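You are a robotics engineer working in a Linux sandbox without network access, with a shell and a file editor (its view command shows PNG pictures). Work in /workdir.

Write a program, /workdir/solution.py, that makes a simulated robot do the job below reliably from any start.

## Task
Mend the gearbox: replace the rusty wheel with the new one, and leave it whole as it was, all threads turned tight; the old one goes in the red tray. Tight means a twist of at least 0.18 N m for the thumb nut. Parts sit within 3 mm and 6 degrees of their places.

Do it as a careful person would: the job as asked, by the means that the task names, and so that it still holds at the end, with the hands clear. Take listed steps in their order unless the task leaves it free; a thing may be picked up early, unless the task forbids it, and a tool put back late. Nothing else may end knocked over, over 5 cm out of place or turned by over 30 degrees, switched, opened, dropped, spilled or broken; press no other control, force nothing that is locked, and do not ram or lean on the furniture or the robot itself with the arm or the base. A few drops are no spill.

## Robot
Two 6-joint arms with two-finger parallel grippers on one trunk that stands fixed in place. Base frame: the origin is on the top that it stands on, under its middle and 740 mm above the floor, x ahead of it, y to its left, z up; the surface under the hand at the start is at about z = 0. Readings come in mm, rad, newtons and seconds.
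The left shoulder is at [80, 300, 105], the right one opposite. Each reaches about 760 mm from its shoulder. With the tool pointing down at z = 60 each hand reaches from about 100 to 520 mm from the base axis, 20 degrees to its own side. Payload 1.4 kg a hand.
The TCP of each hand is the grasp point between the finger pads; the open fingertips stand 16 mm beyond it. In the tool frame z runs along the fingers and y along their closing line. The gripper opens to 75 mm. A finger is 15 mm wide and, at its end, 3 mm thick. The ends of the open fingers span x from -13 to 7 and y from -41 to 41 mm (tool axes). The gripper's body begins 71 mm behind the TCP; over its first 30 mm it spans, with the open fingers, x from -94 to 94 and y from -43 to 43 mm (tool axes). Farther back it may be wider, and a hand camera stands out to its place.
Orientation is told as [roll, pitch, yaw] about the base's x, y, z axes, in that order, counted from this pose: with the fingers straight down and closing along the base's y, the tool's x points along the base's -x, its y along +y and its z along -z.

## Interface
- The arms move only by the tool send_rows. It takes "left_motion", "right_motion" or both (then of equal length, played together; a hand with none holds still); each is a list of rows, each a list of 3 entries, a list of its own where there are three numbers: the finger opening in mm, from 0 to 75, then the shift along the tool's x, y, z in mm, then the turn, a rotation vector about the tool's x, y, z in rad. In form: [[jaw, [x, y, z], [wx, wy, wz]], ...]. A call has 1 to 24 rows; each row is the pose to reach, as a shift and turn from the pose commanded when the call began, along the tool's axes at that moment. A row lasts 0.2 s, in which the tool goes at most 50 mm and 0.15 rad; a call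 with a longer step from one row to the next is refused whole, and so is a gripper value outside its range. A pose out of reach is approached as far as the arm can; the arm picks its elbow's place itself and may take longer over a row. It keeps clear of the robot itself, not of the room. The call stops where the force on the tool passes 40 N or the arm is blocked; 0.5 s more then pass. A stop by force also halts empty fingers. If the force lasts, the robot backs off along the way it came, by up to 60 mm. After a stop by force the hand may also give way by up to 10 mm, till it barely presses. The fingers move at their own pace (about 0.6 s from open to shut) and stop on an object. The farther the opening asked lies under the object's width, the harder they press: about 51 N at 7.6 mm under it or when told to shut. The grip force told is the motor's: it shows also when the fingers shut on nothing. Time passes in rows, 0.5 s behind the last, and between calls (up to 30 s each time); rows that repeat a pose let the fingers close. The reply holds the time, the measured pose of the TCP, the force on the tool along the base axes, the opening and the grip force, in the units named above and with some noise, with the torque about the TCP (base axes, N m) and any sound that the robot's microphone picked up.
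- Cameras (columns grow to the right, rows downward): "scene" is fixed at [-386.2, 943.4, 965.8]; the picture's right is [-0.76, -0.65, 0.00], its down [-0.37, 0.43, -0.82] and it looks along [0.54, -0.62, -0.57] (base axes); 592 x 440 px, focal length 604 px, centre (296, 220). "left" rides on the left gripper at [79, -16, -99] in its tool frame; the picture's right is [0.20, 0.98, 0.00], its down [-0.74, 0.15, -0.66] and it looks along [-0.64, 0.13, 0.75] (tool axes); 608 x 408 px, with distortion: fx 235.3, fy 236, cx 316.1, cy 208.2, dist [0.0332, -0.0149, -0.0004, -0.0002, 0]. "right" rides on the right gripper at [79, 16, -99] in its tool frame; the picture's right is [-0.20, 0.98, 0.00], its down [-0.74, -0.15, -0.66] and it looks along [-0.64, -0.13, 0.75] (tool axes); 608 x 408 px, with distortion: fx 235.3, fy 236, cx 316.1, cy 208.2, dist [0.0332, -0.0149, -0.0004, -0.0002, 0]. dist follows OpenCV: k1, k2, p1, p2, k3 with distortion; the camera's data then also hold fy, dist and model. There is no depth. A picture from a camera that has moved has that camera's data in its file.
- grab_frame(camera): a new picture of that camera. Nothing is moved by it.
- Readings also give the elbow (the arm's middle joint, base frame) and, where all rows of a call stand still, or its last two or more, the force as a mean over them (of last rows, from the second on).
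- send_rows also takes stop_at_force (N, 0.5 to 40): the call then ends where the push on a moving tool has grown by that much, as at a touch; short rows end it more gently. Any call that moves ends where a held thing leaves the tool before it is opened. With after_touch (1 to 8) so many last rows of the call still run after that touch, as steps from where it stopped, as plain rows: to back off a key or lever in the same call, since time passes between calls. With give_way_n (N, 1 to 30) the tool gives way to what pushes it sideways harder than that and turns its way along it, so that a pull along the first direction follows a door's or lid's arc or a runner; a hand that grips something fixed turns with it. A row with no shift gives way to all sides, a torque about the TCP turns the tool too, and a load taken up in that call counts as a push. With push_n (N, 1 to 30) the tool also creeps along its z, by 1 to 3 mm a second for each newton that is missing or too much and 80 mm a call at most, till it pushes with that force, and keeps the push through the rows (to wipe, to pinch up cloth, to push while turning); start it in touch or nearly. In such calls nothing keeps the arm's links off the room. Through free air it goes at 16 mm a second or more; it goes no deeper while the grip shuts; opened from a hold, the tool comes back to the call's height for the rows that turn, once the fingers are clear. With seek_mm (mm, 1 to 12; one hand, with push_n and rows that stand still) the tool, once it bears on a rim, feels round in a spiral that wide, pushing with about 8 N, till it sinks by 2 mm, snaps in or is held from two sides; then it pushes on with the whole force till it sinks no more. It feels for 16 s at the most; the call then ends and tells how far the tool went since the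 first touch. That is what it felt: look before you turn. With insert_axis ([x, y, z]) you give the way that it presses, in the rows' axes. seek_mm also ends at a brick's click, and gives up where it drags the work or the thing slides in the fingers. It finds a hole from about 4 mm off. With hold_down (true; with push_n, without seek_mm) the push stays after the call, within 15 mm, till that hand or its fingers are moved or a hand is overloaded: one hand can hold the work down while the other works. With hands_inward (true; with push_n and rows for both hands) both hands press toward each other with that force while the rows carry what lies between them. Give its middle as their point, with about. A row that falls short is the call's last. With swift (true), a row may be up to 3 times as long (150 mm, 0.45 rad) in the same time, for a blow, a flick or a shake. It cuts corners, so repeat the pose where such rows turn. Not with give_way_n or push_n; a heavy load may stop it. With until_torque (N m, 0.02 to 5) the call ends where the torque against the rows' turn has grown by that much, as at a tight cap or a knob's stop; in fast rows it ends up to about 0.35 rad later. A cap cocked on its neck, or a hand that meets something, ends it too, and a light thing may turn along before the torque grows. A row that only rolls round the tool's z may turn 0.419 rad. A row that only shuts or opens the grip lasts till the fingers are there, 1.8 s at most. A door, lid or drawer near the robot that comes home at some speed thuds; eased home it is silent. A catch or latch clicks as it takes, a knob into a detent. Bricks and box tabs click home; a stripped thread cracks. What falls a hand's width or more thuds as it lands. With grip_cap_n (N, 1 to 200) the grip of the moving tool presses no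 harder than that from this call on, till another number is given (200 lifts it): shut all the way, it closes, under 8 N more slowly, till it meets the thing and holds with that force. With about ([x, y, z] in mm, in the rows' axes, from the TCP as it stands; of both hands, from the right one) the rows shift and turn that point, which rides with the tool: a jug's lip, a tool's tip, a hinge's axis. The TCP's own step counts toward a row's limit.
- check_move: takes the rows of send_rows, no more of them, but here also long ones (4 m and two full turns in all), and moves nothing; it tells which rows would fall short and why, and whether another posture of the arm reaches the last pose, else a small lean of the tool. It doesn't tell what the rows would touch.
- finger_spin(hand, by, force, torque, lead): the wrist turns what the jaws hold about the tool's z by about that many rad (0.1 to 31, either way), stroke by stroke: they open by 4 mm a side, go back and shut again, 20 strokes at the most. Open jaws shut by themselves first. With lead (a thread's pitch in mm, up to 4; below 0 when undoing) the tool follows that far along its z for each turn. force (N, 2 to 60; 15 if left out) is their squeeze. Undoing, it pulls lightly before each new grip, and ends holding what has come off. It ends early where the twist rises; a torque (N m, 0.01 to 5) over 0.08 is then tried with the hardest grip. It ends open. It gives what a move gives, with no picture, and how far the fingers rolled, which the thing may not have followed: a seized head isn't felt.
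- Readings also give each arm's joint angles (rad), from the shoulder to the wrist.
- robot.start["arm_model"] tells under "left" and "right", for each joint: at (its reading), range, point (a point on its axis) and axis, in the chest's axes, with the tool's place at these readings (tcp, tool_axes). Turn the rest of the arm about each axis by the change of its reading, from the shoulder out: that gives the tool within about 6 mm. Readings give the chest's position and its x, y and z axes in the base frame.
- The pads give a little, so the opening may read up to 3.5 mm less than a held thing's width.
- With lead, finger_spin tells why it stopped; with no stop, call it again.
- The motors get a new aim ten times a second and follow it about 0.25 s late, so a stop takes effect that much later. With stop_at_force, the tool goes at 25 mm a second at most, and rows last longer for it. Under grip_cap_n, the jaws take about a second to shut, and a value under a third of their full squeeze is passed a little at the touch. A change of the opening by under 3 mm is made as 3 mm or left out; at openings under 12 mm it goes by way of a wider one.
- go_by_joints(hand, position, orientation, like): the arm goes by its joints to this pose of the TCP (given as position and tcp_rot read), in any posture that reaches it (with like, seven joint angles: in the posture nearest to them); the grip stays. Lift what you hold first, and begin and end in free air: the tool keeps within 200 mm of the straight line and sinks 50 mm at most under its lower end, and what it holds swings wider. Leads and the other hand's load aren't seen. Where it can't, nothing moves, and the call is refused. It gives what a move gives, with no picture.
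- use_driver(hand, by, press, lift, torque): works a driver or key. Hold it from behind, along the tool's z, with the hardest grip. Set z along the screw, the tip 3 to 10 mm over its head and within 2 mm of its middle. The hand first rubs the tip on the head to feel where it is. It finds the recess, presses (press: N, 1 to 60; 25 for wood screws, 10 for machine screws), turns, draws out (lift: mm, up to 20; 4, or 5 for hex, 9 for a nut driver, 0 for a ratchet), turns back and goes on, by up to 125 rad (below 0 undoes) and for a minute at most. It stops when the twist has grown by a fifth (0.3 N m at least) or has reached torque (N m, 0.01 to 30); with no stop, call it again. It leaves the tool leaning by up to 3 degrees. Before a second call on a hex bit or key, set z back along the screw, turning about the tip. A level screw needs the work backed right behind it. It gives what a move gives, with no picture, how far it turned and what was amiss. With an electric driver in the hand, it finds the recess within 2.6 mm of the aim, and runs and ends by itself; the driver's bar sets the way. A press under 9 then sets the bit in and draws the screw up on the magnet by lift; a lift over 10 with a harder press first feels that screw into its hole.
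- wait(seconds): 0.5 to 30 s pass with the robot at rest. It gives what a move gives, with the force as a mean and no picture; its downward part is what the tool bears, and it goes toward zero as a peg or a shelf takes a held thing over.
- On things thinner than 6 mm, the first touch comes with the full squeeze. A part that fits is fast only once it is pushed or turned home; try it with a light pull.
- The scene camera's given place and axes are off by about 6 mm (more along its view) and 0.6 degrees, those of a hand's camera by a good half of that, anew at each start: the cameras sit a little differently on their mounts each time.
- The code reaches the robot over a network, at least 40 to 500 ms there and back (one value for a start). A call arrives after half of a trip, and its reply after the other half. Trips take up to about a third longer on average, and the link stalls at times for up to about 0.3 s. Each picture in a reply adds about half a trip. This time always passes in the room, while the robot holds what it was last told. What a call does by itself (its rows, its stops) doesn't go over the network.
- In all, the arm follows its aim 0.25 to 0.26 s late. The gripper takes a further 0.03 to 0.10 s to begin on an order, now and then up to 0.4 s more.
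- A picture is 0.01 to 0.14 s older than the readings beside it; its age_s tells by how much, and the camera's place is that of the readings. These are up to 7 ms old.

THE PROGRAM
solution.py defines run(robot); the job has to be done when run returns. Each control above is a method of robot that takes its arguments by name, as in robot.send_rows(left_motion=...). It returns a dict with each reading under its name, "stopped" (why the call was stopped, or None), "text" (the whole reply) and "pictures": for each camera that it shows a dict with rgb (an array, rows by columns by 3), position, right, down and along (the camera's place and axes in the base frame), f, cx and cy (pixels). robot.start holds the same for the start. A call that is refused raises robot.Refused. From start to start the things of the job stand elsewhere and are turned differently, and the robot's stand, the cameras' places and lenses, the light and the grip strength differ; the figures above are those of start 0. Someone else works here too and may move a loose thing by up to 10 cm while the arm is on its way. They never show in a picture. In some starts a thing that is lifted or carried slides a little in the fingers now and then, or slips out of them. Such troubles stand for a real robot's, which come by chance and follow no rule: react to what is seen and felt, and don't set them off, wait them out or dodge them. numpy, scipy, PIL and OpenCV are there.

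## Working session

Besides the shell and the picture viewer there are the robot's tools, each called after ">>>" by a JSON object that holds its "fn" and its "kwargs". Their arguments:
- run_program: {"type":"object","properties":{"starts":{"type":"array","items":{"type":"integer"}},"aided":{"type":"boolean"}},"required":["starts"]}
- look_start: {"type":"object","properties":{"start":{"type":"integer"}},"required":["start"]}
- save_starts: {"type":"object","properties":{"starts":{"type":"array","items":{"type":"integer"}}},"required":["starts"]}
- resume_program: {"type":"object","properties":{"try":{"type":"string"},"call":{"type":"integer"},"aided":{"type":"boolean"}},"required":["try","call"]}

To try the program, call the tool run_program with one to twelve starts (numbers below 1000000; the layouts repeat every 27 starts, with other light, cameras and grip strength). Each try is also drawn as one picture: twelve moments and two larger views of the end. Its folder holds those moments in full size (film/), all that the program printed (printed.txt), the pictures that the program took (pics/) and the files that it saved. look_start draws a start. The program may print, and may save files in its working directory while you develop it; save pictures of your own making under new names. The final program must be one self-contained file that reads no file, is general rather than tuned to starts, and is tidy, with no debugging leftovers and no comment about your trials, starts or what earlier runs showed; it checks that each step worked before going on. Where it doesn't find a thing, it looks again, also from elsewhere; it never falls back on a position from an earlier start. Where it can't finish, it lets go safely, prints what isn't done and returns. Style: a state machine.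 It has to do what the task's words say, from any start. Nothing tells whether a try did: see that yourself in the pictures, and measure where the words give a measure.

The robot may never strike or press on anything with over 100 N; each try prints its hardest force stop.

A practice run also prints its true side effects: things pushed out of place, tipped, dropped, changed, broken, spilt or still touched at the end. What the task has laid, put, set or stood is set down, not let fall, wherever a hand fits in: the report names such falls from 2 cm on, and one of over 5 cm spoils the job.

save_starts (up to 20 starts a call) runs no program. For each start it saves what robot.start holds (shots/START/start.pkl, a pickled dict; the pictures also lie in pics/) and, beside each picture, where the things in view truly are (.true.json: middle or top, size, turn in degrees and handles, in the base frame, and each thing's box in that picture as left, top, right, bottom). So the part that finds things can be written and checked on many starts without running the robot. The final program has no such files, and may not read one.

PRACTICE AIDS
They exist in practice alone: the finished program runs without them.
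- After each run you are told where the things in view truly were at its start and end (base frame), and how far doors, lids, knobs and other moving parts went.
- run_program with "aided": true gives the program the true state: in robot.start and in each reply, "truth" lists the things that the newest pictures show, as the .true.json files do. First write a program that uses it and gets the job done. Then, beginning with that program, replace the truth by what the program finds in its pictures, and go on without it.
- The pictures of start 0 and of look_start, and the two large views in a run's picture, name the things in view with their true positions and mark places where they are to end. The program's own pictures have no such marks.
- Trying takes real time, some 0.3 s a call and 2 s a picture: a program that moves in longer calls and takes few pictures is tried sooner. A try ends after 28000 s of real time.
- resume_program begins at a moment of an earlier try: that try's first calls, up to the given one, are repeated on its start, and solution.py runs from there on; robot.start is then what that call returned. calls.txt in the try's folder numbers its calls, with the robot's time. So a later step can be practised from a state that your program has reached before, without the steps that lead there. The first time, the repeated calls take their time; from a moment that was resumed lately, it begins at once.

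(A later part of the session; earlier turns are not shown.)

```bash
cd /workdir && cat src/70_moves.py
```

```text
# ---------------------------------------------------------------- moving about and handling parts

CRUISE, MARGIN = 52.0, 13.0   # on its way, all of a hand stays this high, and this far from known things
LEANS = (0.0, 0.19, -0.19, 0.38, 0.55)


def in_the_open(tool):
    """Is this a place to choose for a hand: off the trunk, the wall on the right and what stands at the back?"""
    return 120 < tool[0, 3] < 390 and -405 < tool[1, 3] < 470 and norm(tool[:2, 3]) > 170


def cost_of(option):
    return option[0]


class Handler(Cell):
    """Looks for parts, picks them up and sets them down."""

    def __init__(self, robot):
        super().__init__(robot)
        self.used_spots = [np.zeros(3)]

    def lift_clear(self, pose, body):
        pose = raised(pose, max(0.0, CRUISE - apply(pose, body)[:, 2].min()))
        while self.clearance(apply(pose, body)) < MARGIN and pose[2, 3] < 170:
            pose = raised(pose, 5)
        return pose

    def travel(self, hand, goal, jaw=None):
        """Brings a hand to a pose, after the other hand has made way."""
        for other in self.hands:
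            if other is not hand and other.pose()[1, 3] * other.mirror[1, 1] < 270:
                self.retire(other)
        self.hop(hand, goal, jaw)

    def hop(self, hand, goal, jaw=None):
        """Straight up, across and straight down."""
        hand.anchor()
        body = hand_points(max(hand.opening, jaw or 0))
        if hand.load:
            body = np.vstack([body, apply(hand.load.held, hand.load.shape.skin)])
        way = [self.lift_clear(pose, body) for pose in hand.way(hand.pose(), goal)]
        heights = np.array([pose[2, 3] for pose in way])
        heights = np.minimum(np.maximum.accumulate(heights), np.maximum.accumulate(heights[::-1])[::-1])
        way = [hand.leaned(raised(pose, z - pose[2, 3])) for pose, z in zip(way, heights)]
        aims = [hand.aim_for(pose) for pose in (way[0], *way, way[-1], hand.leaned(goal))]
        if not hand.glide(*aims, jaw=jaw):
            hand.shunned.append(goal)
            raise Trouble(f"the {hand.side} hand was stopped on its way")

    def retire(self, hand):
        side = hand.mirror[1, 1]
        goal = pointing((255, 385 * side, 150), 0.4 * side, 0.1)
        if norm(gap(hand.pose(), goal)[:3]) > 25:
            self.hop(hand, goal)

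    def viewpoint(self, hand, target, roll):
        """A pose from which the target shows ahead of the fingers; None if the hand has none."""
        options = lattice([-0.35, -0.15, 0.0, 0.15, 0.35, 0.55, 0.7], [0.15, 0.3, 0.45, 0.6, 0.7])
        for lean, above in options[np.argsort(abs(options - [0.15, 0.3]) @ [1, 1.6])]:
            tool = pointing((0, 0, 150), hand.chain.bearing(target) + roll, lean)
            camera = tool @ hand.camera
            ray = camera[:3, :3] @ [0, -above, 1]
            tool = shifted(tool, target - camera[:3, 3] - ray * (target[2] - camera[2, 3]) / ray[2])
            if in_the_open(tool) and hand.reaches(tool):
                return tool
        return None

    def nearest_hand(self, point):
        return min(self.hands, key=lambda hand: norm(point[:2] - hand.chain.foot))

    def view(self, hand, target, roll=0.0):
        """Brings a hand to where it sees the target. False if there is no such place."""
        tool = self.viewpoint(hand, target, roll)
        if tool is not None:
            self.travel(hand, tool, None if hand.load else OPEN)
        return tool is not None

    def overlook(self, hand, outward, radius=205):
        """Brings a hand to where it has a wide view of the table, in a direction turned outward from straight ahead."""
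        bearing = outward * hand.mirror[1, 1]
        place = apply(flat(*hand.chain.foot, 0, bearing), (radius, 0, 155))
        self.travel(hand, pointing(place, bearing), None if hand.load else OPEN)

    def locate_box(self, hand):
        for roll in () if self.box is None else (0, 0.5):
            if self.view(hand, apply(self.box, (0, 0, 20)), roll) and self.sight_box(hand):
                return
        for outward, radius in ((-0.95, 205), (-0.65, 250), (-1.1, 290), (-0.8, 330), (-0.35, 205)):
            self.overlook(hand, outward, radius)
            if self.sight_box(hand):
                return
        raise Trouble(f"the {hand.side} hand doesn't find the gearbox")

    def see_box(self, hand):
        """A picture with the gearbox in it, from where the hand is."""
        picture = self.sight_box(hand) or self.sight_box(hand)
        if picture is None:
            self.locate_box(hand)
            raise Trouble("the gearbox was not where it had been")
        return picture

    def glimpse(self, part, place, roll):
        """Looks at a place. Where the part shows, that is noted as a place to look again."""
        hand = self.nearest_hand(place)
        seen = self.view(hand, place * [1, 1, 0], roll) and self.spot(part, self.look(hand))
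        part.lose(part.lying)
        return seen

    def locate(self, part):
        """Looks for a lost part, round where it was and then all over the table, till two views of it agree."""
        if not part.lost:
            return
        last = flat(330, -330 if part is self.tray else 260) if part.lying is None else part.lying
        near = apply(last, part.shape.middle) * [1, 1, 0]
        places = lattice([170, 290, 410], np.arange(-450, 451, 150.0), [0])
        places = np.vstack([near, places[np.argsort(norm(places - near))]])
        if (self.find_fallen if part.fallen else self.find_standing)(part, places):
            return part.place(lying=part.lying)
        part.lose(last)
        part.fallen = part is not self.tray and not part.fallen
        raise Trouble(f"the {part.name} is nowhere to be seen")

    def find_standing(self, part, places):
        for count, roll in ((1, 0.0), (1, 0.8), (7, 0.0), (4, -0.8), (99, 0.4)):
            for place in places[:count]:
                if not self.glimpse(part, place, roll):
                    continue
                for turn in (0.5, -0.5):
                    first = part.lying
                    if self.glimpse(part, first[:3, 3], roll + turn) and norm(gap(first, part.lying)[:3]) < 22:
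                        return True
        return False

    def views_round(self, place, turn):
        """Up to three pictures of a place, from different sides."""
        pictures = []
        for hand in sorted(self.hands, key=lambda hand: norm(place[:2] - hand.chain.foot)):
            if hand.pose()[2, 3] < 140:
                hand.move(hand.leaned(raised(hand.pose(), 145 - hand.pose()[2, 3])))
            for roll in turn + np.array([0.8, 0.0, -0.8, -1.4, 1.4]):
                if len(pictures) < 3 and self.view(hand, place * [1, 1, 0] + 20 * UP, roll):
                    pictures.append(self.look_about(hand))
        return pictures

    def find_fallen(self, part, places):
        for place in places:
            before = None
            for turn in (0.0, 0.4, -0.4):
                pictures = self.views_round(place, turn)
                if len(pictures) < 2:
                    continue
                pose, share = Rummage(pictures, part.shape, part.hues, self.things(part), place, self.table).best()
                if share < 0.3:
                    break
                middle = apply(pose, part.shape.middle)
                again = before is not None and norm(gap(before, pose)[:3]) < 8
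                if again or (share > 0.45 and norm((middle - place)[:2]) < 70):
                    part.lying = pose
                    return True
                place, before = middle, pose
        return False

    # -------- picking up

    def awkwardness(self, hand, tool):
        """The arm's strain, and at the gearbox how far the camera is from its best side."""
        at_box = norm(tool[:2, 3] - self.box[:2, 3]) < 90
        return hand.strain(tool) + at_box * 0.25 * wrap(heading_of(tool) - yaw_of(self.box) - np.pi / 2) ** 2

    def can_work(self, hand, part, tool):
        """Can the hand hold the part at this pose, open its fingers there and rise?"""
        fingers = np.vstack([hand_points(part.width), hand_points(part.jaw)])
        return hand.reaches(tool) and hand.reaches(raised(tool, 24)) and self.clearance(apply(tool, fingers), part) > 0.5

    def grips(self, part, hands, leans=LEANS):
        """Cost, hand and tool pose in the part's frame of the ways to take a part, the easiest first."""
        pose = self.pose_of(part)
        grips = [(hand, part.grip(heading, lean), abs(lean))
                 for hand in hands for heading in part.headings for lean in leans]
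        return sorted(((self.awkwardness(hand, pose @ grip) + 2 * lean, hand, grip) for hand, grip, lean in grips
                       if hand.radius(pose @ grip) < 560), key=cost_of)

    def choose_grip(self, part, goals, leans=LEANS):
        """The easiest hand and grip that serve for one of the goals too; else for none."""
        pose, best = self.pose_of(part), (np.inf, None, None)
        for cost, hand, grip in self.grips(part, self.hands, leans):
            if cost < best[0] and self.can_work(hand, part, pose @ grip):
                cost += self.best_goal(hand, part, grip, goals)[0] if goals else 0
                best = min(best, (cost, hand, grip), key=cost_of)
        if best[1] is None:
            raise Trouble(f"no hand can take the {part.name}")
        return best[1:]

    def rescue_grip(self, part):
        """The hand and grip by which a fallen part can be stood most nearly as it should."""
        fingers, options = np.vstack([hand_points(part.width + 5), hand_points(part.jaw)]), []
        for piece in range(len(part.pinches)):
            for heading, lean in lattice(ALL_ROUND, np.arange(-45, 45) * 0.07):
                grip = part.grip(heading, lean, piece)
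                tool = part.lying @ grip
                if tool[2, 2] > -0.55 or apply(tool, fingers)[:, 2].min() < 0:
                    continue
                if part.shape.distance(apply(grip, fingers)).min() > 0.5:
                    stance = part.stance(grip)
                    cost = 8 * part.askew(stance) + apply(stance, part.shape.middle)[2] / 5 + 3 * abs(lean)
                    cost += 3 * abs(tool[2, 1]) + piece + max(0, 5 - self.clearance(apply(tool, fingers), part)) / 2
                    options += [(cost + hand.strain(tool), hand, grip) for hand in self.hands]
        for _, hand, grip in sorted(options, key=cost_of):
            if self.can_work(hand, part, part.lying @ grip):
                return hand, grip
        part.lose(part.lying)
        raise Trouble(f"no hand can take the {part.name} as it lies")

    def best_goal(self, hand, part, grip, goals):
        """Cost and pose of the easiest goal for a part in this grip; None in place of it if none can be reached."""
        options = sorted(((self.awkwardness(hand, goal @ grip), goal) for goal in goals if hand.radius(goal @ grip) < 560),
                         key=cost_of)
        return next((option for option in options[:4] if self.can_work(hand, part, option[1] @ grip)), (8.0, None))

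    def close_in(self, hand, part, grip):
        """Brings the open fingers round a part, with a look at each stage. False if it has been moved."""
        def tool():
            return self.pose_of(part) @ grip

        def above(height):
            across = tool()[:3, 1]
            return shifted(tool(), height * unit(UP - across * across[2]))

        for height in (45, 22, 0, 0):
            before = tool()
            if height == 45:
                self.travel(hand, above(height), part.jaw)
            elif norm(gap(hand.pose(), above(height))[:3]) > 3:
                hand.move(above(height), pace=12)
            if height < 45:
                hand.settle(above(height), *((1.5, 3.0, 0.03) if height else ()))
            if part.mounted is not None:
                self.see_box(hand)
            elif not self.follow(part, hand):
                part.lose(part.lying)
                return False
            change = gap(before, tool())
            if norm(change[:2]) > 6 + height / 4 or abs(change[5]) > 0.3:
                return False
            if height == 0 and norm(gap(hand.pose(), tool())[:3]) < 1.3:
                return True
        return hand.settle(tool(), 1.5, 2.0, 0.04)

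    def reach_for(self, part, goals=None, leans=LEANS):
        for _ in range(5):
            self.locate(part)
            hand, grip = self.rescue_grip(part) if part.fallen else self.choose_grip(part, goals, leans)
            if self.close_in(hand, part, grip):
                return hand
        raise Trouble(f"the fingers don't get round the {part.name}")

    def squeeze(self, hand, part):
        hand.grip(0)
        if not -4.2 < hand.opening - part.width < (4.5 if part.fallen else 2.8):
            raise Trouble(f"the fingers have missed the {part.name}")

    def take(self, hand, part):
        """From now on the part goes with the hand, whose pads have centred it."""
        held = inverse(hand.pose()) @ self.pose_of(part)
        pinch, axis = min(apply(held, part.pinches), key=norm), held[:3, 2]
        held = turned(held, np.cross(axis, unit(axis * [1, 0, 1])), pinch)
        part.place(hand=hand, held=shifted(held, [0, -pinch[1], 0]))

    def draw_up(self, part, height):
        """Lifts a held part till its underside is at a height, easing it where it sticks."""
        hand, stuck = part.hand, 0
        while (left := height - self.pose_of(part)[2, 3]) > 1:
            hand.shift(UP * min(left + 2, 20 - hand.lead()), pace=4)
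            if hand.lead() > 14:
                stuck += 1
                hand.wiggle(1.5 * stuck, 0.01 * stuck)
            if stuck > 3 or hand.stopped:
                return False
        return True

    def pick(self, part, goals=None):
        hand, mounted = self.reach_for(part, goals), part.mounted
        self.squeeze(hand, part)
        self.take(hand, part)
        self.fit_held(part, hand.look(), doubt=2.5)
        lift = 25 if part.fallen else 12
        if not self.draw_up(part, self.pose_of(part)[2, 3] + lift if mounted is None else part.entry + 6):
            pose = self.pose_of(part)
            hand.shift(UP * -hand.lead())
            part.place(*((None, pose) if mounted is None else (mounted, None)))
            raise Trouble(f"the {part.name} doesn't come up")

    def fetch(self, part, goals):
        """Gets the part into a hand that can put it at one of the goals, by way of the table if need be."""
        for _ in range(3):
            if not part.hand:
                self.pick(part, goals())
            goal = self.best_goal(part.hand, part, inverse(part.held), goals())[1]
            if goal is not None:
                return goal
            self.park(part, self.nearest_hand(goals()[0][:3, 3]))
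        raise Trouble(f"no hand gets the {part.name} to its place")

    # -------- setting down

    def footprint(self, part, grip):
        """Points of the part's frame that need bare table under them, to set it down in this grip."""
        stance, fingers = part.stance(grip), apply(grip, hand_points(part.jaw))
        points = np.vstack([part.shape.skin, fingers[apply(stance, fingers)[:, 2] < 35]])
        return points[np.unique((apply(stance, points)[:, :2] / 10).round(), axis=0, return_index=True)[1]]

    def parking_spot(self, part, hand, grip, taker):
        """Cost and pose on bare table, within easy reach of the part's hand and of the hand that is to take it next."""
        outline, spots = self.footprint(part, grip), self.table.points[::3, ::3].reshape(-1, 3)
        spots = spots[(spots[:, 0] > 90) & (spots[:, 0] < 360) & (self.table.room(spots) > 25)]
        for foot in (hand.chain.foot, taker.chain.foot):
            spots = spots[abs(norm(spots[:, :2] - foot) - 315) < 135]
        costs = norm(spots - self.box[:3, 3]) / 500 + 2.0 * (norm(spots[:, None] - self.used_spots).min(1) < 50)
        options, rest = [], part.stance(grip)
        on_edge = part.askew(rest) > 0.7   # it will be taken from the far side next, so the wrist leans sideways
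        for yaw in ALL_ROUND:
            stance = flat(0, 0, 0, yaw) @ rest
            rooms = self.table.room(spots[:, None] + apply(stance, outline)).min(1, initial=99)
            for spot, cost, room in zip(spots, costs, rooms):
                pose = shifted(stance, spot)
                tool = pose @ grip
                if room > 14 and abs(hand.roll(tool)) < 1.6 and hand.radius(tool) > 205 and in_the_open(tool):
                    cost += hand.strain(tool) + max(0, taker.radius(pose) - 350) / 40 + max(0, 50 - room) / 20
                    options.append((cost + 4 * on_edge * abs(np.cos(hand.roll(tool))), pose))
        for cost, pose in sorted(options, key=cost_of)[:600]:
            if self.clearance(apply(pose, outline)) > 18 and self.can_work(hand, part, pose @ grip):
                return cost, pose
        return np.inf, None

    def berth(self, part):
        """The best pose on the table for a part that is yet to be taken, and the patch that it needs there."""
        options = [(np.inf, [], [])]
        for hand in self.hands:
            for effort, _, grip in self.grips(part, [hand]):
                if hand.reaches(self.pose_of(part) @ grip):
                    cost, pose = self.parking_spot(part, hand, grip, hand)
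                    if pose is not None:
                        options.append((effort + cost, [pose], [apply(pose, self.footprint(part, grip))]))
                    break
        return min(options, key=cost_of)[1:]

    def park(self, part, taker=None):
        hand = part.hand
        for attempt in range(8):
            pose = self.parking_spot(part, hand, inverse(part.held), taker or hand)[1]
            if pose is None:
                if attempt == 4:
                    self.table.reserve([])
                self.overlook(hand, (0.3, -0.3, -0.8, -1.1)[attempt % 4], 205 if attempt < 4 else 280)
                self.look(hand)
                continue
            self.used_spots.append(pose[:3, 3])
            self.travel(hand, raised(pose, CRUISE) @ inverse(part.held))
            self.look(hand)
            if self.table.room(apply(pose, self.footprint(part, inverse(part.held)))).min() > 6 and self.set_down(part, pose):
                return
        raise Trouble(f"there is no room for the {part.name}")

    def set_down(self, part, pose):
        """Lowers a part from above a pose till it stands, and lets go. False if something is in the way."""
        hand = part.hand
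        if not hand.move(raised(pose, 7) @ inverse(part.held), pace=12):
            return False
        hand.settle(raised(pose, 7) @ inverse(part.held), 2.0, 4.0, 0.02, 2)
        for step in (7, 4, 4, 4, 4):
            before = hand.pose()[2, 3]
            hand.shift(-UP * step, pace=3)
            if before - hand.pose()[2, 3] < 1.2 and hand.lead() < -4:
                break
        else:
            raise Trouble(f"the {part.name} finds nothing to stand on")
        if self.pose_of(part)[2, 3] - pose[2, 3] > 7:
            return False
        lying = self.pose_of(part)
        self.let_go(part, lying=raised(lying, pose[2, 3] - lying[2, 3]))
        if part.fallen or not self.spot(part, self.look(hand)):
            part.lose(part.lying)
        return True

    def let_go(self, part, **place):
        hand = part.hand
        hand.shift(UP * max(0.0, -2.5 - hand.lead()), rest=0)
        part.place(**place)
        hand.grip(part.jaw)
        hand.shift(UP * 30, pace=12)
```

```bash
cd /workdir && cat src/80_fit.py src/45_rummage.py
```

```text
# ---------------------------------------------------------------- fitting parts

THREAD_START = 54.2   # height of a nut's underside where its thread takes
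PRESS = 6.0           # how far under a part the motors aim to seat it
TIGHT = 0.45          # N m as the motors tell it, which includes their friction


class Fitter(Handler):
    """Puts parts on their pins and works the thumb nuts."""

    def height_of(self, part):
        return self.pose_of(part)[2, 3]

    def line_up(self, part, seat, height):
        """Holds the part over its seat, by looks at both."""
        hand = part.hand

        def tool():
            return self.box @ raised(seat, height - seat[2, 3]) @ inverse(part.held)

        hand.move(tool(), pace=10)
        for _ in range(5):
            hand.settle(tool(), 0.35, 0.9, 0.006 if part is self.cover else 0.014)
            self.see_box(hand)
            error = gap(hand.pose(), tool())
            if norm(error[:2]) < 0.5 and abs(error[5]) < (0.007 if part is self.cover else 0.03):
                return
            if norm(error[:2]) > 8:
                raise Trouble("the gearbox has moved")

    def sink(self, part, floor):
        """Lowers a part till it stops, and wiggles it where it stops above the floor. True if it gets there."""
        hand, wiggles = part.hand, [4.0, 3.2, 2.4]
        for _ in range(24):
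            before = self.height_of(part)
            hand.shift(-UP * np.clip(PRESS + hand.lead() + np.clip(before - floor, 0, 2), 0, 5), pace=2.5)
            if before - self.height_of(part) > 0.4 or hand.lead() > 1 - PRESS:
                continue
            if self.height_of(part) < floor + min(3.0, (part.entry - floor) / 2):
                return True
            if not wiggles:
                break
            hand.wiggle(wiggles.pop(), 0.015 if part is self.cover else 0.06)
        return False

    def insert(self, part, seat, floor):
        """Brings a held part down on its pin or pins."""
        hand = part.hand
        self.travel(hand, self.box @ raised(seat, 76 - seat[2, 3]) @ inverse(part.held))
        self.see_box(hand)
        for _ in range(3):
            self.line_up(part, seat, part.entry + 2.5)
            if self.sink(part, floor):
                return
            self.draw_up(part, part.entry + 5)
        raise Trouble(f"the {part.name} doesn't go on")

    def snap_home(self, part):
        """Pushes a push fit harder and harder till it snaps home, and eases off."""
        hand, home = part.hand, False
        while not (home or hand.stopped) and hand.reading("force")[2] < 32 and hand.lead() > -70:
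            hand.shift(-UP * 4, pace=2)
            home = self.link.heard("snap")
        hand.shift(UP * (-2.5 - hand.lead()), pace=10)
        if not home:
            self.draw_up(part, part.entry + 5)
            raise Trouble(f"the {part.name} doesn't snap home")

    def seat_for(self, part, seat):
        """Fetches a part for a seat, and returns that seat turned as suits the hand."""
        goal = self.fetch(part, lambda: part.alike(self.box @ seat))
        return inverse(self.box) @ goal

    def sits(self, part, picture):
        """Does the picture show the part in its seat?"""
        guesses = [raised(part.mounted, z) for z in (0, 3)]
        pose, share = self.fit_mounted(part, picture, guesses, [0.4, 0.4, 3, 0.01, 0.01, 0.05])
        return share > 0.28 and abs(pose[2, 3] - part.seat[2, 3]) < 2.2

    def check_seat(self, part, hand):
        for roll in (0.0, 0.7, -0.7, None):
            picture = self.sight_box(hand)
            if picture and self.sits(part, picture):
                return
            if roll is not None:
                self.view(hand, self.pose_of(part)[:3, 3], roll)
        raise Trouble(f"the {part.name} doesn't sit in its place")

    # -------- thumb nuts

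    def axis_of(self, nut):
        return apply(self.box @ nut.mounted, nut.pinches[0] + PAD * UP)

    def heading_in(self, hand, low, high):
        middle = (low + high) / 2
        return middle + wrap(heading_of(hand.pose()) - middle)

    def regrip(self, hand, nut, start, end):
        hand.grip(nut.jaw - 2)
        if not hand.twirl(self.axis_of(nut), start, end):
            raise Trouble("the hand was stopped beside a thumb nut")
        self.squeeze(hand, nut)

    def tug(self, hand):
        """Pulls lightly. Returns how far the hand has risen; 0, and goes back, if it is held."""
        aim, before = hand.aim, hand.pose()[2, 3]
        hand.shift(UP * (8.5 - hand.lead()), pace=4)
        if hand.pose()[2, 3] - before > 2.5:
            return hand.pose()[2, 3] - before
        hand.glide(aim)
        return 0.0

    def unscrew(self, nut):
        """Turns a nut till a light pull takes it off its stud."""
        hand = self.reach_for(nut, leans=(0.0,))
        low, high = hand.roll_span(self.axis_of(nut))
        heading, rise = self.heading_in(hand, low, high), (high - low) / (2 * np.pi) * THREAD
        for _ in range(18):
            self.regrip(hand, nut, heading, low)
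            step = min(rise, THREAD_START - nut.mounted[2, 3])
            if not hand.twirl(self.axis_of(nut), low, high, step):
                raise Trouble("a thumb nut doesn't turn")
            nut.mounted, heading = raised(nut.mounted, step), high
            if nut.mounted[2, 3] > THREAD_START - 0.7:
                aim, lifted = hand.aim, self.tug(hand)
                if lifted:
                    nut.mounted = raised(nut.mounted, lifted)
                    self.take(hand, nut)
                    if self.draw_up(nut, nut.entry + 6):
                        return
                    nut.place(mounted=raised(nut.seat, THREAD_START - nut.seat[2, 3]))
                    hand.glide(aim)
        raise Trouble("a thumb nut doesn't come off")

    def twist(self, hand):
        return hand.reading("moment")[2]

    def tighten(self, hand, nut, heading):
        """Small turns till the twist is enough. Returns the new heading, and whether it is."""
        most = 0.0
        for count in range(12):
            hand.twirl(self.axis_of(nut), heading, heading - 0.06)
            heading, most = heading - 0.06, max(most, self.twist(hand))
            if most > TIGHT or (count > 3 and most < 0.17):
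                break
        return heading, most > 0.75 * TIGHT

    def screw_down(self, hand, nut):
        """Turns a gripped nut down its stud till it is tight, and lets go of it."""
        low, high = hand.roll_span(self.axis_of(nut))
        heading = self.heading_in(hand, low, high)
        for _ in range(20):
            if heading - low < 1.0 or tilt_of(hand.pose()) > 0.07:
                self.regrip(hand, nut, heading, high)
                heading = high
            step = min((heading - low) / (2 * np.pi) * THREAD, nut.mounted[2, 3] - nut.seat[2, 3])
            press = 3.5 if nut.mounted[2, 3] > THREAD_START - 1.2 else 1.0
            ran = hand.twirl(self.axis_of(nut) - UP * press, heading, low, -step, until_torque=0.26)
            nut.mounted, heading = raised(nut.mounted, -step), self.heading_in(hand, low, high)
            if not ran or self.twist(hand) > 0.25:
                if heading - low < 0.8:
                    self.regrip(hand, nut, heading, low + 2)
                    heading = low + 2
                heading, tight = self.tighten(hand, nut, heading)
                if tight:
                    hand.grip(nut.jaw)
                    hand.shift(UP * 30, pace=12)
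                    return
        raise Trouble("a thumb nut doesn't get tight")


# ---------------------------------------------------------------- parts that have fallen

def blurred(image, sigma):
    return cv2.GaussianBlur(image.astype(np.float32), (0, 0), sigma)


class Traces:
    """The edges and colours in a picture that the known things don't account for."""

    def __init__(self, picture, hues, known):
        dy, dx = np.gradient(np.log(picture.image + 15), axis=(0, 1))
        unseen, energy = picture.covered([]), (dx * dx + dy * dy).mean(-1)
        weight = (1 - unseen) / (energy + 0.04 ** 2)
        for shape, pose in known:
            rows = picture.visible(shape, pose, [other for other in known if other[1] is not pose])
            for u, v in picture.project(apply(pose, rows[:, :3])).round().astype(int):
                cv2.circle(weight, (u, v), 3, 0.0, -1)
        novel = np.where(picture.covered(known, above=12), np.clip(4 * blurred(energy * weight, 4), 0.2, 1), 1)
        colours = [np.where(unseen, 0.4, picture.hue(name) * (1 if name in ("rust", "red") else novel)) for name in (hues[0], hues[-1])]
        maps = np.dstack([(dx * dx - dy * dy).mean(-1) * weight, (2 * dx * dy).mean(-1) * weight, *colours])
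        self.picture, self.maps = picture, {}
        for blur in Rummage.BLURS:
            self.maps[blur] = blurred(maps, blur)
            self.maps[blur][[0, -1]] = self.maps[blur][:, [0, -1]] = 0, 0, 0.4, 0.4

    def at(self, points, blur):
        """Direction of the edges (cosine and sine of twice their angle), first and last colour, at points of the camera's frame."""
        return self.picture.sample(self.picture.pixels(points), self.maps[blur])

    def score(self, shape, rows, R, p, blur):
        """How well each of many poses fits. A part with two colours has the second at the far end of its y."""
        back = inverse(self.picture.camera)
        axes, p = (back[:3, :3] @ R).transpose(0, 2, 1).astype(np.float32), apply(back, p)[:, None].astype(np.float32)
        inside, around = (probes[:50].astype(np.float32) for probes in shape.probes)
        colours = self.at(inside @ axes + p, blur)
        fill = np.where(inside[:, 1] > 80, colours[..., 3], colours[..., 2]).mean(1)
        spill = np.sort(self.at(around @ axes + p, blur)[..., 2])[:, :25].mean(1)
        eye = -p @ axes.transpose(0, 2, 1)
        f1, f2 = (((eye @ n.T)[:, 0] - (rows[:, :3] * n).sum(1)) / norm(p) for n in (rows[:, 6:9], rows[:, 9:12]))
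        shown = np.where(f1 * f2 < 0, 1, rows[:, 12] * np.clip(3 * np.minimum(f1, f2), 0, 1)) * rows[:, 13]
        X, t = rows[:, :3] @ axes + p, rows[:, 3:6] @ axes
        tx, ty = (t[..., :2] - X[..., :2] * t[..., 2:] / X[..., 2:]).transpose(2, 0, 1)
        seen, length = self.at(X, blur), np.hypot(tx, ty) + 1e-3
        along = (seen[..., 0] * (ty * ty - tx * tx) - seen[..., 1] * 2 * tx * ty) / length
        return fill - spill + 4 * blur ** 0.6 * (along * shown).sum(1) / ((shown * length).sum(1) + 0.15 * len(rows))


class Rummage:
    """Looks near a place, in several pictures at once, for a shape that may lie any way up and on other things."""
    BLURS, HALF = (3.0, 1.8, 1.0), 200.0
    ROUNDS = ((0, 6, 400), (0, 5, 250), (0, 4, 150), (1, 3, 100), (1, 2.5, 60), (1, 2, 40), (2, 1.5, 30), (2, 1, 20), (2, 1, 8))

    def __init__(self, pictures, shape, hues, known, place, table):
        self.shape, self.known, self.corner = shape, known, place[:2] - self.HALF
        self.random = np.random.default_rng(0)
        self.traces = [Traces(picture, hues, known) for picture in pictures]
        self.skin = (self.random.permutation(shape.skin)[:120] - self.shape.middle).astype(np.float32)
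        relief = np.zeros((2 * int(self.HALF),) * 2, np.float32)
        hulls = [apply(pose, np.vstack(rings)) for thing, pose in known for rings in thing.hulls]
        for V in sorted(hulls, key=lambda V: V[:, 2].max()):
            cv2.fillConvexPoly(relief, cv2.convexHull((V[:, :2] - self.corner).astype(np.int32)), V[:, 2].max())
        self.relief = np.dstack([cv2.erode(relief, np.ones((5, 5))), cv2.dilate(relief, np.ones((15, 15)))])
        self.spots = place * [1, 1, 0] + lattice(*[np.arange(-140, 141, 5.0)] * 2, np.arange(6, 70, 7.0))
        colours = [t.at(apply(inverse(t.picture.camera), self.spots)[None], 3.0)[0, :, 2] for t in self.traces]
        least, most = self.sunk(self.spots[:, None])
        self.odds = np.prod(colours, 0) ** (6 / len(pictures)) * (least < 0) * (most > -45)
        away = norm((self.spots - place)[:, :2])
        possible = table.was_bare(self.spots) | (most > -self.spots[:, 2]) | (away < 50)
        self.odds = self.odds * np.exp(-(away / 110) ** 2) * possible + 1e-9

    def sunk(self, points):
        """How deep each set of points is in what lies under it, at least and at most."""
        uv = (points[..., :2] - self.corner).astype(np.float32)
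        return (cv2.remap(self.relief, uv[..., 0], uv[..., 1], cv2.INTER_NEAREST) - points[..., 2:]).max(1).T

    def candidates(self, count=12000, brood=3000):
        """Throws the shape on the likely spots, and breeds the throws that fit best."""
        random, skin = self.random, self.skin
        rows = random.permutation(self.shape.table)[:220].astype(np.float32)
        tilts = random.normal(0, 1, (count, 3)) * random.choice([0.25, 1.6], (count, 1)) * [1, 1, 0]
        R = (Rotation.from_rotvec(tilts) * Rotation.from_rotvec(random.uniform(-np.pi, np.pi, (count, 1)) * UP)).as_matrix()
        c = random.choice(self.spots, count, p=self.odds / self.odds.sum())
        c -= 0.7 * np.einsum("nij,nj->ni", R, random.choice(self.shape.probes[0], count) - self.shape.middle)
        c[:, 2] = np.clip(c[:, 2], *c[:, 2] + self.sunk(skin @ R.transpose(0, 2, 1) + c[:, None]))
        spin = 1.6 / np.sqrt(((skin ** 2).sum(1, keepdims=True) - skin ** 2).max(0))
        for level, step, keep in self.ROUNDS:
            least, most = self.sunk(skin @ R.transpose(0, 2, 1) + c[:, None])
            score = np.mean([t.score(self.shape, rows, R, c - R @ self.shape.middle, self.BLURS[level]) for t in self.traces], 0)
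            order = np.argsort(0.02 * np.maximum(least - 2, 0) + 0.01 * np.maximum(-most - 2, 0) - score)
            niches = np.c_[c / (2.5 * step + 3), 2 * R[:, :, 2], R[:, :, 1] * (norm(skin).max() // 30)].round()
            best = order[np.sort(np.unique(niches[order], axis=0, return_index=True)[1])[:keep]]
            parents, steps = best[np.arange(brood) % len(best)], random.uniform(0.2, 1.2, (brood, 1)) * step
            R = np.vstack([R[best], R[parents] @ Rotation.from_rotvec(random.normal(0, steps * spin)).as_matrix()])
            c = np.vstack([c[best], c[parents] + random.normal(0, 0.7 * steps * np.ones(3))])
        return [frame(r, x - r @ self.shape.middle) for r, x in zip(R[:len(best)], c)]

    def polish(self, pose):
        """The pose fitted to the edges of one picture after the other, and the share of edges found."""
        shares = []
        for picture in [t.picture for t in self.traces] * 2:
            pose, share = align(picture, lambda T: picture.visible(self.shape, T, self.known), pose, [0.5] * 3 + [0.02] * 3, FINE[1:])
            shares.append(share)
        return pose, np.mean(shares[len(self.traces):])

    def best(self):
        found = (None, 0.0)
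        for _ in range(4):
            poses = self.candidates()
            poses.append(turned(poses[0], np.pi * poses[0][:3, 1], apply(poses[0], self.shape.middle)))
            found = best_fit([found, *map(self.polish, poses)])
            if found[1] > 0.47:
                break
            self.odds[norm(self.spots - apply(poses[0], self.shape.middle)) < 40] *= 0.05
        return found
```

```bash
cd /workdir && cat dev/slip.py dev/dlab.py dev/rum1.py dev/mk.sh dev/dbg.py dev/ed.py
```

```text
# forced slips: once for each chosen (part, direction), during a carry
PLAN=None; STOP_AFTER=None
_hop=Handler.hop
def hop(self,hand,goal,jaw=None):
    part=hand.load
    if PLAN and part and not part.fallen:
        key=('nut' if 'nut' in part.name else part.name.split()[0])+('+' if norm((goal[:2,3]-self.box[:2,3]))<110 else '-')
        if key in PLAN and norm(gap(hand.pose(),goal)[:2])>60:
            PLAN.remove(key); glide=hand.glide
            def g(*aims,**k):
                rows=[]
                for start, aim in zip([hand.aim, *aims], aims):
                    way = gap(start, aim); n = int(np.ceil(max(norm(way[:3]) / 30, norm(way[3:]) / 0.14, 1e-3)))
                    rows += [nudged(start, way * i / n) for i in range(1, n + 1)]
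                d=np.array([norm((r[:2,3]-self.box[:2,3])) for r in rows]); seat=(self.box@part.seat)[:2,3]
                ok=[i for i in range(1,min(len(rows),22)) if norm(rows[i][:2,3]-seat)<REACH] or [min(len(rows)-1,5)]
                k=int(RND.choice(ok)); say('FORCED SLIP',key,k,'of',len(rows),rows[k][:3,3].round())
                hand.load=None
                hand.play(rows[:k+2],([0]*k+[part.width+14]*2)[:len(rows[:k+2])]); hand.load=part
                hand.grip(0)
            hand.glide=g
            try: _hop(self,hand,goal,jaw)
            finally: del hand.glide
            return
    _hop(self,hand,goal,jaw)
Handler.hop=hop
REACH=130
_run=run
def run(robot):
    global RND,PLAN
    RND=np.random.default_rng(int(abs(robot.start['left_position'][0]*1000+robot.start['right_position'][2]*10)))
    PLAN=list(plan()); _run(robot)
def plan(): return ['crank-','nut-','nut-','cover-','rusty-','new+']
def stop(self): return Step.DONE
Job.cover_on=stop
exec(open('/workdir/dev/ov.py').read().split("if __name__")[0])
def cases(*runs):
    out=[]
    for r in runs:
      for d in sorted(glob.glob(f'/workdir/runs/{r}_*'),key=lambda d:int(d.split('start')[-1])):
        if not os.path.exists(d+'/drops.pkl'): continue
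        for c in pickle.load(open(d+'/drops.pkl','rb')):
            c['dir']=d; c['pics']=[]
            for n,cam,box in c['looks']:
                p=load_look(f'{d}/look_{n:04d}.pkl'); p.sighted=cam is not None; p.box=box
                if cam is not None:
                    p.camera=c['extra']['box']@inverse(box)@cam; p.tool=p.camera@inverse(p.D['C']); p.own=[(finger_shape(round(p.D["opening"])),p.tool)]
                c['pics'].append(p)
            c['name']=c['extra']['parts'][c['part']]['name']; c['id']=d.split('start')[-1]+c['name'][:2]+str(c['part'])
            out.append(c)
    return out
exec(open('/workdir/dev/dlab.py').read()); exec(open('/workdir/dev/rum.py').read())
from multiprocessing import Pool
cv2.setNumThreads(1)
RUNS=['024']
exec(' '.join(sys.argv[1:]))
C=[c for c in cases(*RUNS) if len(c['pics'])>1]
def one(i):
    c=C[i]; t0=time.time(); K=known_of(c); S=SH[c['name']]; P=c['pics'][:3]
    T,sh=Rummage(P,S,HU.get(c['name'],('grey',)),K,c['near'][:3,3],once(c)).best(); e=err(c,T)
    return T,f"{c['id']} {time.time()-t0:.0f}s {sh:.2f} {np.round(e).astype(int).tolist()} "+('ok' if e[0]<7 and abs(e[1])<15 else '----')
with Pool(2) as pool: out=pool.map(one,range(len(C)),1)
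for c,(res,txt) in zip(C,out): c['res']=res
print(' | '.join(t for _,t in out))
bad=[c for c,(r,t) in zip(C,out) if '----' in t]
if bad: tile([show(p,SH[c['name']],c['res'],2 if c['name'] not in('cover','crank') else 1,55 if c['name'] not in('cover','crank') else 110,label=c['id'],rad=10) for c in bad for p in c['pics'][:3]],6)
#!/bin/sh
cd /workdir; cat src/[1-9]*.py dev/dbg.py $1 > solution.py; python3 -m py_compile solution.py


# ======== development hooks (not part of the final program)
import pickle, os, re, time, functools, traceback, sys
np.set_printoptions(precision=2,suppress=True,linewidth=220)
def brief(r):
    t=' | '.join(l for l in r['text'].split('\n') if not any(l.startswith(k) for k in('left_','right_','chest','time','left joints allow','right joints allow','taken')))
    return t[:400]
class DBG: fresh=False; n=0; link=None; job=None; depth=0; log=[]; save=True
import builtins
def say(*a): builtins.print(f'[{DBG.n} {DBG.link.last["time"] if DBG.link else 0:.0f}s]'+' '*DBG.depth,*a,file=open('log.txt','a'))
def print(*a): say('PRINT',*a); builtins.print(f'[{DBG.n}]',*a)
_call=Link.call
def call(self,name,**a):
    r=_call(self,name,**a); DBG.n+=1; DBG.link=self
    b=brief(r)
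    if b: say(f'!! {name}: {b}')
    return r
Link.call=call
_play=Hand.play
def play(self,aims,jaw=None,**k):
    a0=self.aim
    try: return _play(self,aims,jaw,**k)
    finally:
        pickle.dump(dict(n=DBG.n,side=self.side,a0=a0,aim=self.aim,known=not self.stopped,rows=len(aims),read=self.read_pose(),q=self.read_joints(),F=self.reading('force'),M=self.reading('moment'),jaw=self.opening,load=self.load and self.load.name,pose=self.pose(),t=self.link.last['time'],where=[f.name for f in traceback.extract_stack()[-6:-1]]),open('plays.pkl','ab'))
Hand.play=play
def snapshot():
    j=DBG.job
    return dict(box=j.box,parts=[dict(name=p.name,mounted=p.mounted,lying=p.lying,lost=p.lost,hand=p.hand and p.hand.side,held=p.held) for p in j.parts],bare=np.packbits(j.table.bare),state=j.state,spread=j.spread)
_look=Hand.look
def look(self):
    p=_look(self); L=self.link.last; p.n=DBG.n
    if DBG.save: pickle.dump(dict(data={k:v for k,v in L['pictures'][self.side].items()},side=self.side,tool=self.pose(),C=self.camera,opening=self.opening,q=self.read_joints(),truth=L.get('truth'),time=L['time'],extra=snapshot(),where=[f.name for f in traceback.extract_stack()[:-1] if f.name not in('w','look')][-5:]),open(f'look_{DBG.n:04d}.pkl','wb'))
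    return p
Hand.look=look
def hs(h):
    T=h.pose(); return f'{h.side[0]} p={T[:3,3].round(1)} hd={heading_of(T):.2f} tilt={tilt_of(T):.2f} lead={(h.aim[:3,3]-h.read_pose()[:3,3]).round(1)} F={h.reading("force")} Mz={h.reading("moment")[2]} jaw={h.opening}'
def nm(x):
    if isinstance(x,Part): return x.name
    if isinstance(x,Hand): return x.side
    if isinstance(x,np.ndarray) and x.shape==(4,4): return f'<{x[0,3]:.1f},{x[1,3]:.1f},{x[2,3]:.1f} y{np.degrees(yaw_of(x if x[2,2]>0 else x[:3,:3]@DOWN)):.1f} t{np.degrees(tilt_of(x)):.1f}{"" if x[2,2]>0 else "v"}>'
    if isinstance(x,(float,np.floating)): return f'{x:.2f}'
    if isinstance(x,tuple): return '('+', '.join(map(nm,x))+')'
    if isinstance(x,(bool,np.bool_,int,Enum)) or x is None: return str(x)
    if isinstance(x,np.ndarray) and x.size<7: return str(x)
    return '.'
def trace(cls,name,before=True,after=None):
    f=getattr(cls,name)
    def w(self,*a,**k):
        if isinstance(self,Cell): DBG.job=self
        if before: say(f'> {name}',*map(nm,a))
        DBG.depth+=before
        try: r=f(self,*a,**k)
        finally: DBG.depth-=before
        if after: say(f'< {name}',*([] if before else map(nm,a)),'=',nm(r),after(self,*a))
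        return r
    setattr(cls,name,w)
no=lambda *a:''
for n in 'survey crank_off nuts_off cover_off old_wheel_out new_wheel_in cover_on nuts_on crank_on inspect withdraw retrieve pick park insert unscrew screw_down'.split(): trace(Job,n)
trace(Job,'travel',False,lambda s,h,*a:hs(h))
trace(Job,'tug',False,lambda s,h,*a:hs(h))
trace(Job,'berth',False,no)
for n in 'choose_grip rescue_grip parking_spot fit_mounted sits brass_turn'.split(): trace(Job,n,False,no)
trace(Job,'find_box',False,no)
trace(Job,'fit_held',False,lambda s,p,*a:f'grip at {apply(p.held,p.pinches[0])} axis {p.held[:2,2]} yaw {np.degrees(yaw_of(DOWN@p.held[:3,:3])):.1f}')
trace(Job,'spot',False,lambda s,p,*a:nm(p.lying))
trace(Job,'follow',False,lambda s,p,*a:nm(p.lying))
trace(Job,'is_settled',False,lambda s,p,*a:nm(s.pose_of(p))+f' askew {p.askew(s.pose_of(p)):.2f}')
trace(Rummage,'best',False,no)
for n in 'close_in squeeze tighten regrip'.split(): trace(Job,n,False,lambda s,h,*a:hs(h))
for n in 'draw_up line_up sink snap_home'.split(): trace(Job,n,False,lambda s,p,*a:hs(p.hand)+f' under={s.pose_of(p)[2,3]:.1f}')
trace(Job,'set_down',False,no)
trace(Hand,'wiggle',False,lambda h,*a:hs(h))
trace(Hand,'twirl',False,lambda h,*a:hs(h))
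trace(Hand,'find_camera',False,no)
PLAIN=(np.ndarray,float,int,bool,str,type(None),np.floating,np.bool_)
def plain(o): return {k:v for k,v in o.__dict__.items() if isinstance(v,PLAIN)}
def save_state(j,step):
    pickle.dump(dict(step=step,n=DBG.n,start=DBG.start,job=plain(j),table=plain(j.table),hands=[plain(h) for h in j.hands],parts=[({k:getattr(p,k) for k in KEEP if hasattr(p,k)},p.hand and p.hand.side) for p in j.parts],used=j.used_spots,tight=[n in j.tight for n in j.nuts]),open(f'state_{DBG.n:04d}.pkl','wb'))
KEEP='mounted lying lost held fallen'.split()
def hook(name):
    f=getattr(Job,name)
    def w(self):
        save_state(self,name.upper()); return f(self)
    setattr(Job,name,w)
for st in list(Step)[:-1]: hook(st.name.lower())
RESUME=None
def run(robot):
    if RESUME:
        S=pickle.load(open(RESUME,'rb')); now=dict(robot.start)
        class Shim:
            start={**S['start'],**now}; Refused=robot.Refused
            def __getattr__(self,k): return getattr(robot,k)
        Shim.start['arm_model']=S['start']['arm_model']
        j=Job(Shim()); DBG.n=S['n']; DBG.start=S['start']; j.__dict__.update(S['job']); j.table.__dict__.update(S['table'])
        for h,d in zip(j.hands,S['hands']): h.__dict__.update(d)
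        for p,(d,side) in zip(j.parts,S['parts']):
            p.__dict__.update(d); p.hand=next((h for h in j.hands if h.side==side),None)
            if p.hand: p.hand.load=p
        j.used_spots=S['used']; j.tight={n for n,t in zip(j.nuts,S['tight']) if t}; step=Step[S['step']]
    else:
        DBG.start={k:v for k,v in robot.start.items() if k!='pictures'}; j=Job(robot); step=Step.SURVEY
    DBG.job=j; DBG.link=j.link
    try: j.work(step)
    except Exception: print(traceback.format_exc())
    print('END',j.link.last['time'])
def sub(f,a,b,n=1):
    s=open(f).read(); assert s.count(a)>=1,(f,a); assert n!=1 or s.count(a)==1,(f,a,s.count(a)); open(f,'w').write(s.replace(a,b))
def between(f,a,b,new):
    s=open(f).read(); i=s.index(a); j=s.index(b,i); open(f,'w').write(s[:i]+new+s[j:])
G,SHP,P,V,A,C,M,F,J=[f'/workdir/src/{n}.py' for n in '10_geom 20_shape 30_parts 40_vision 50_arm 60_cell 70_moves 80_fit 90_job'.split()]
D='/workdir/dev/dbg.py'
```

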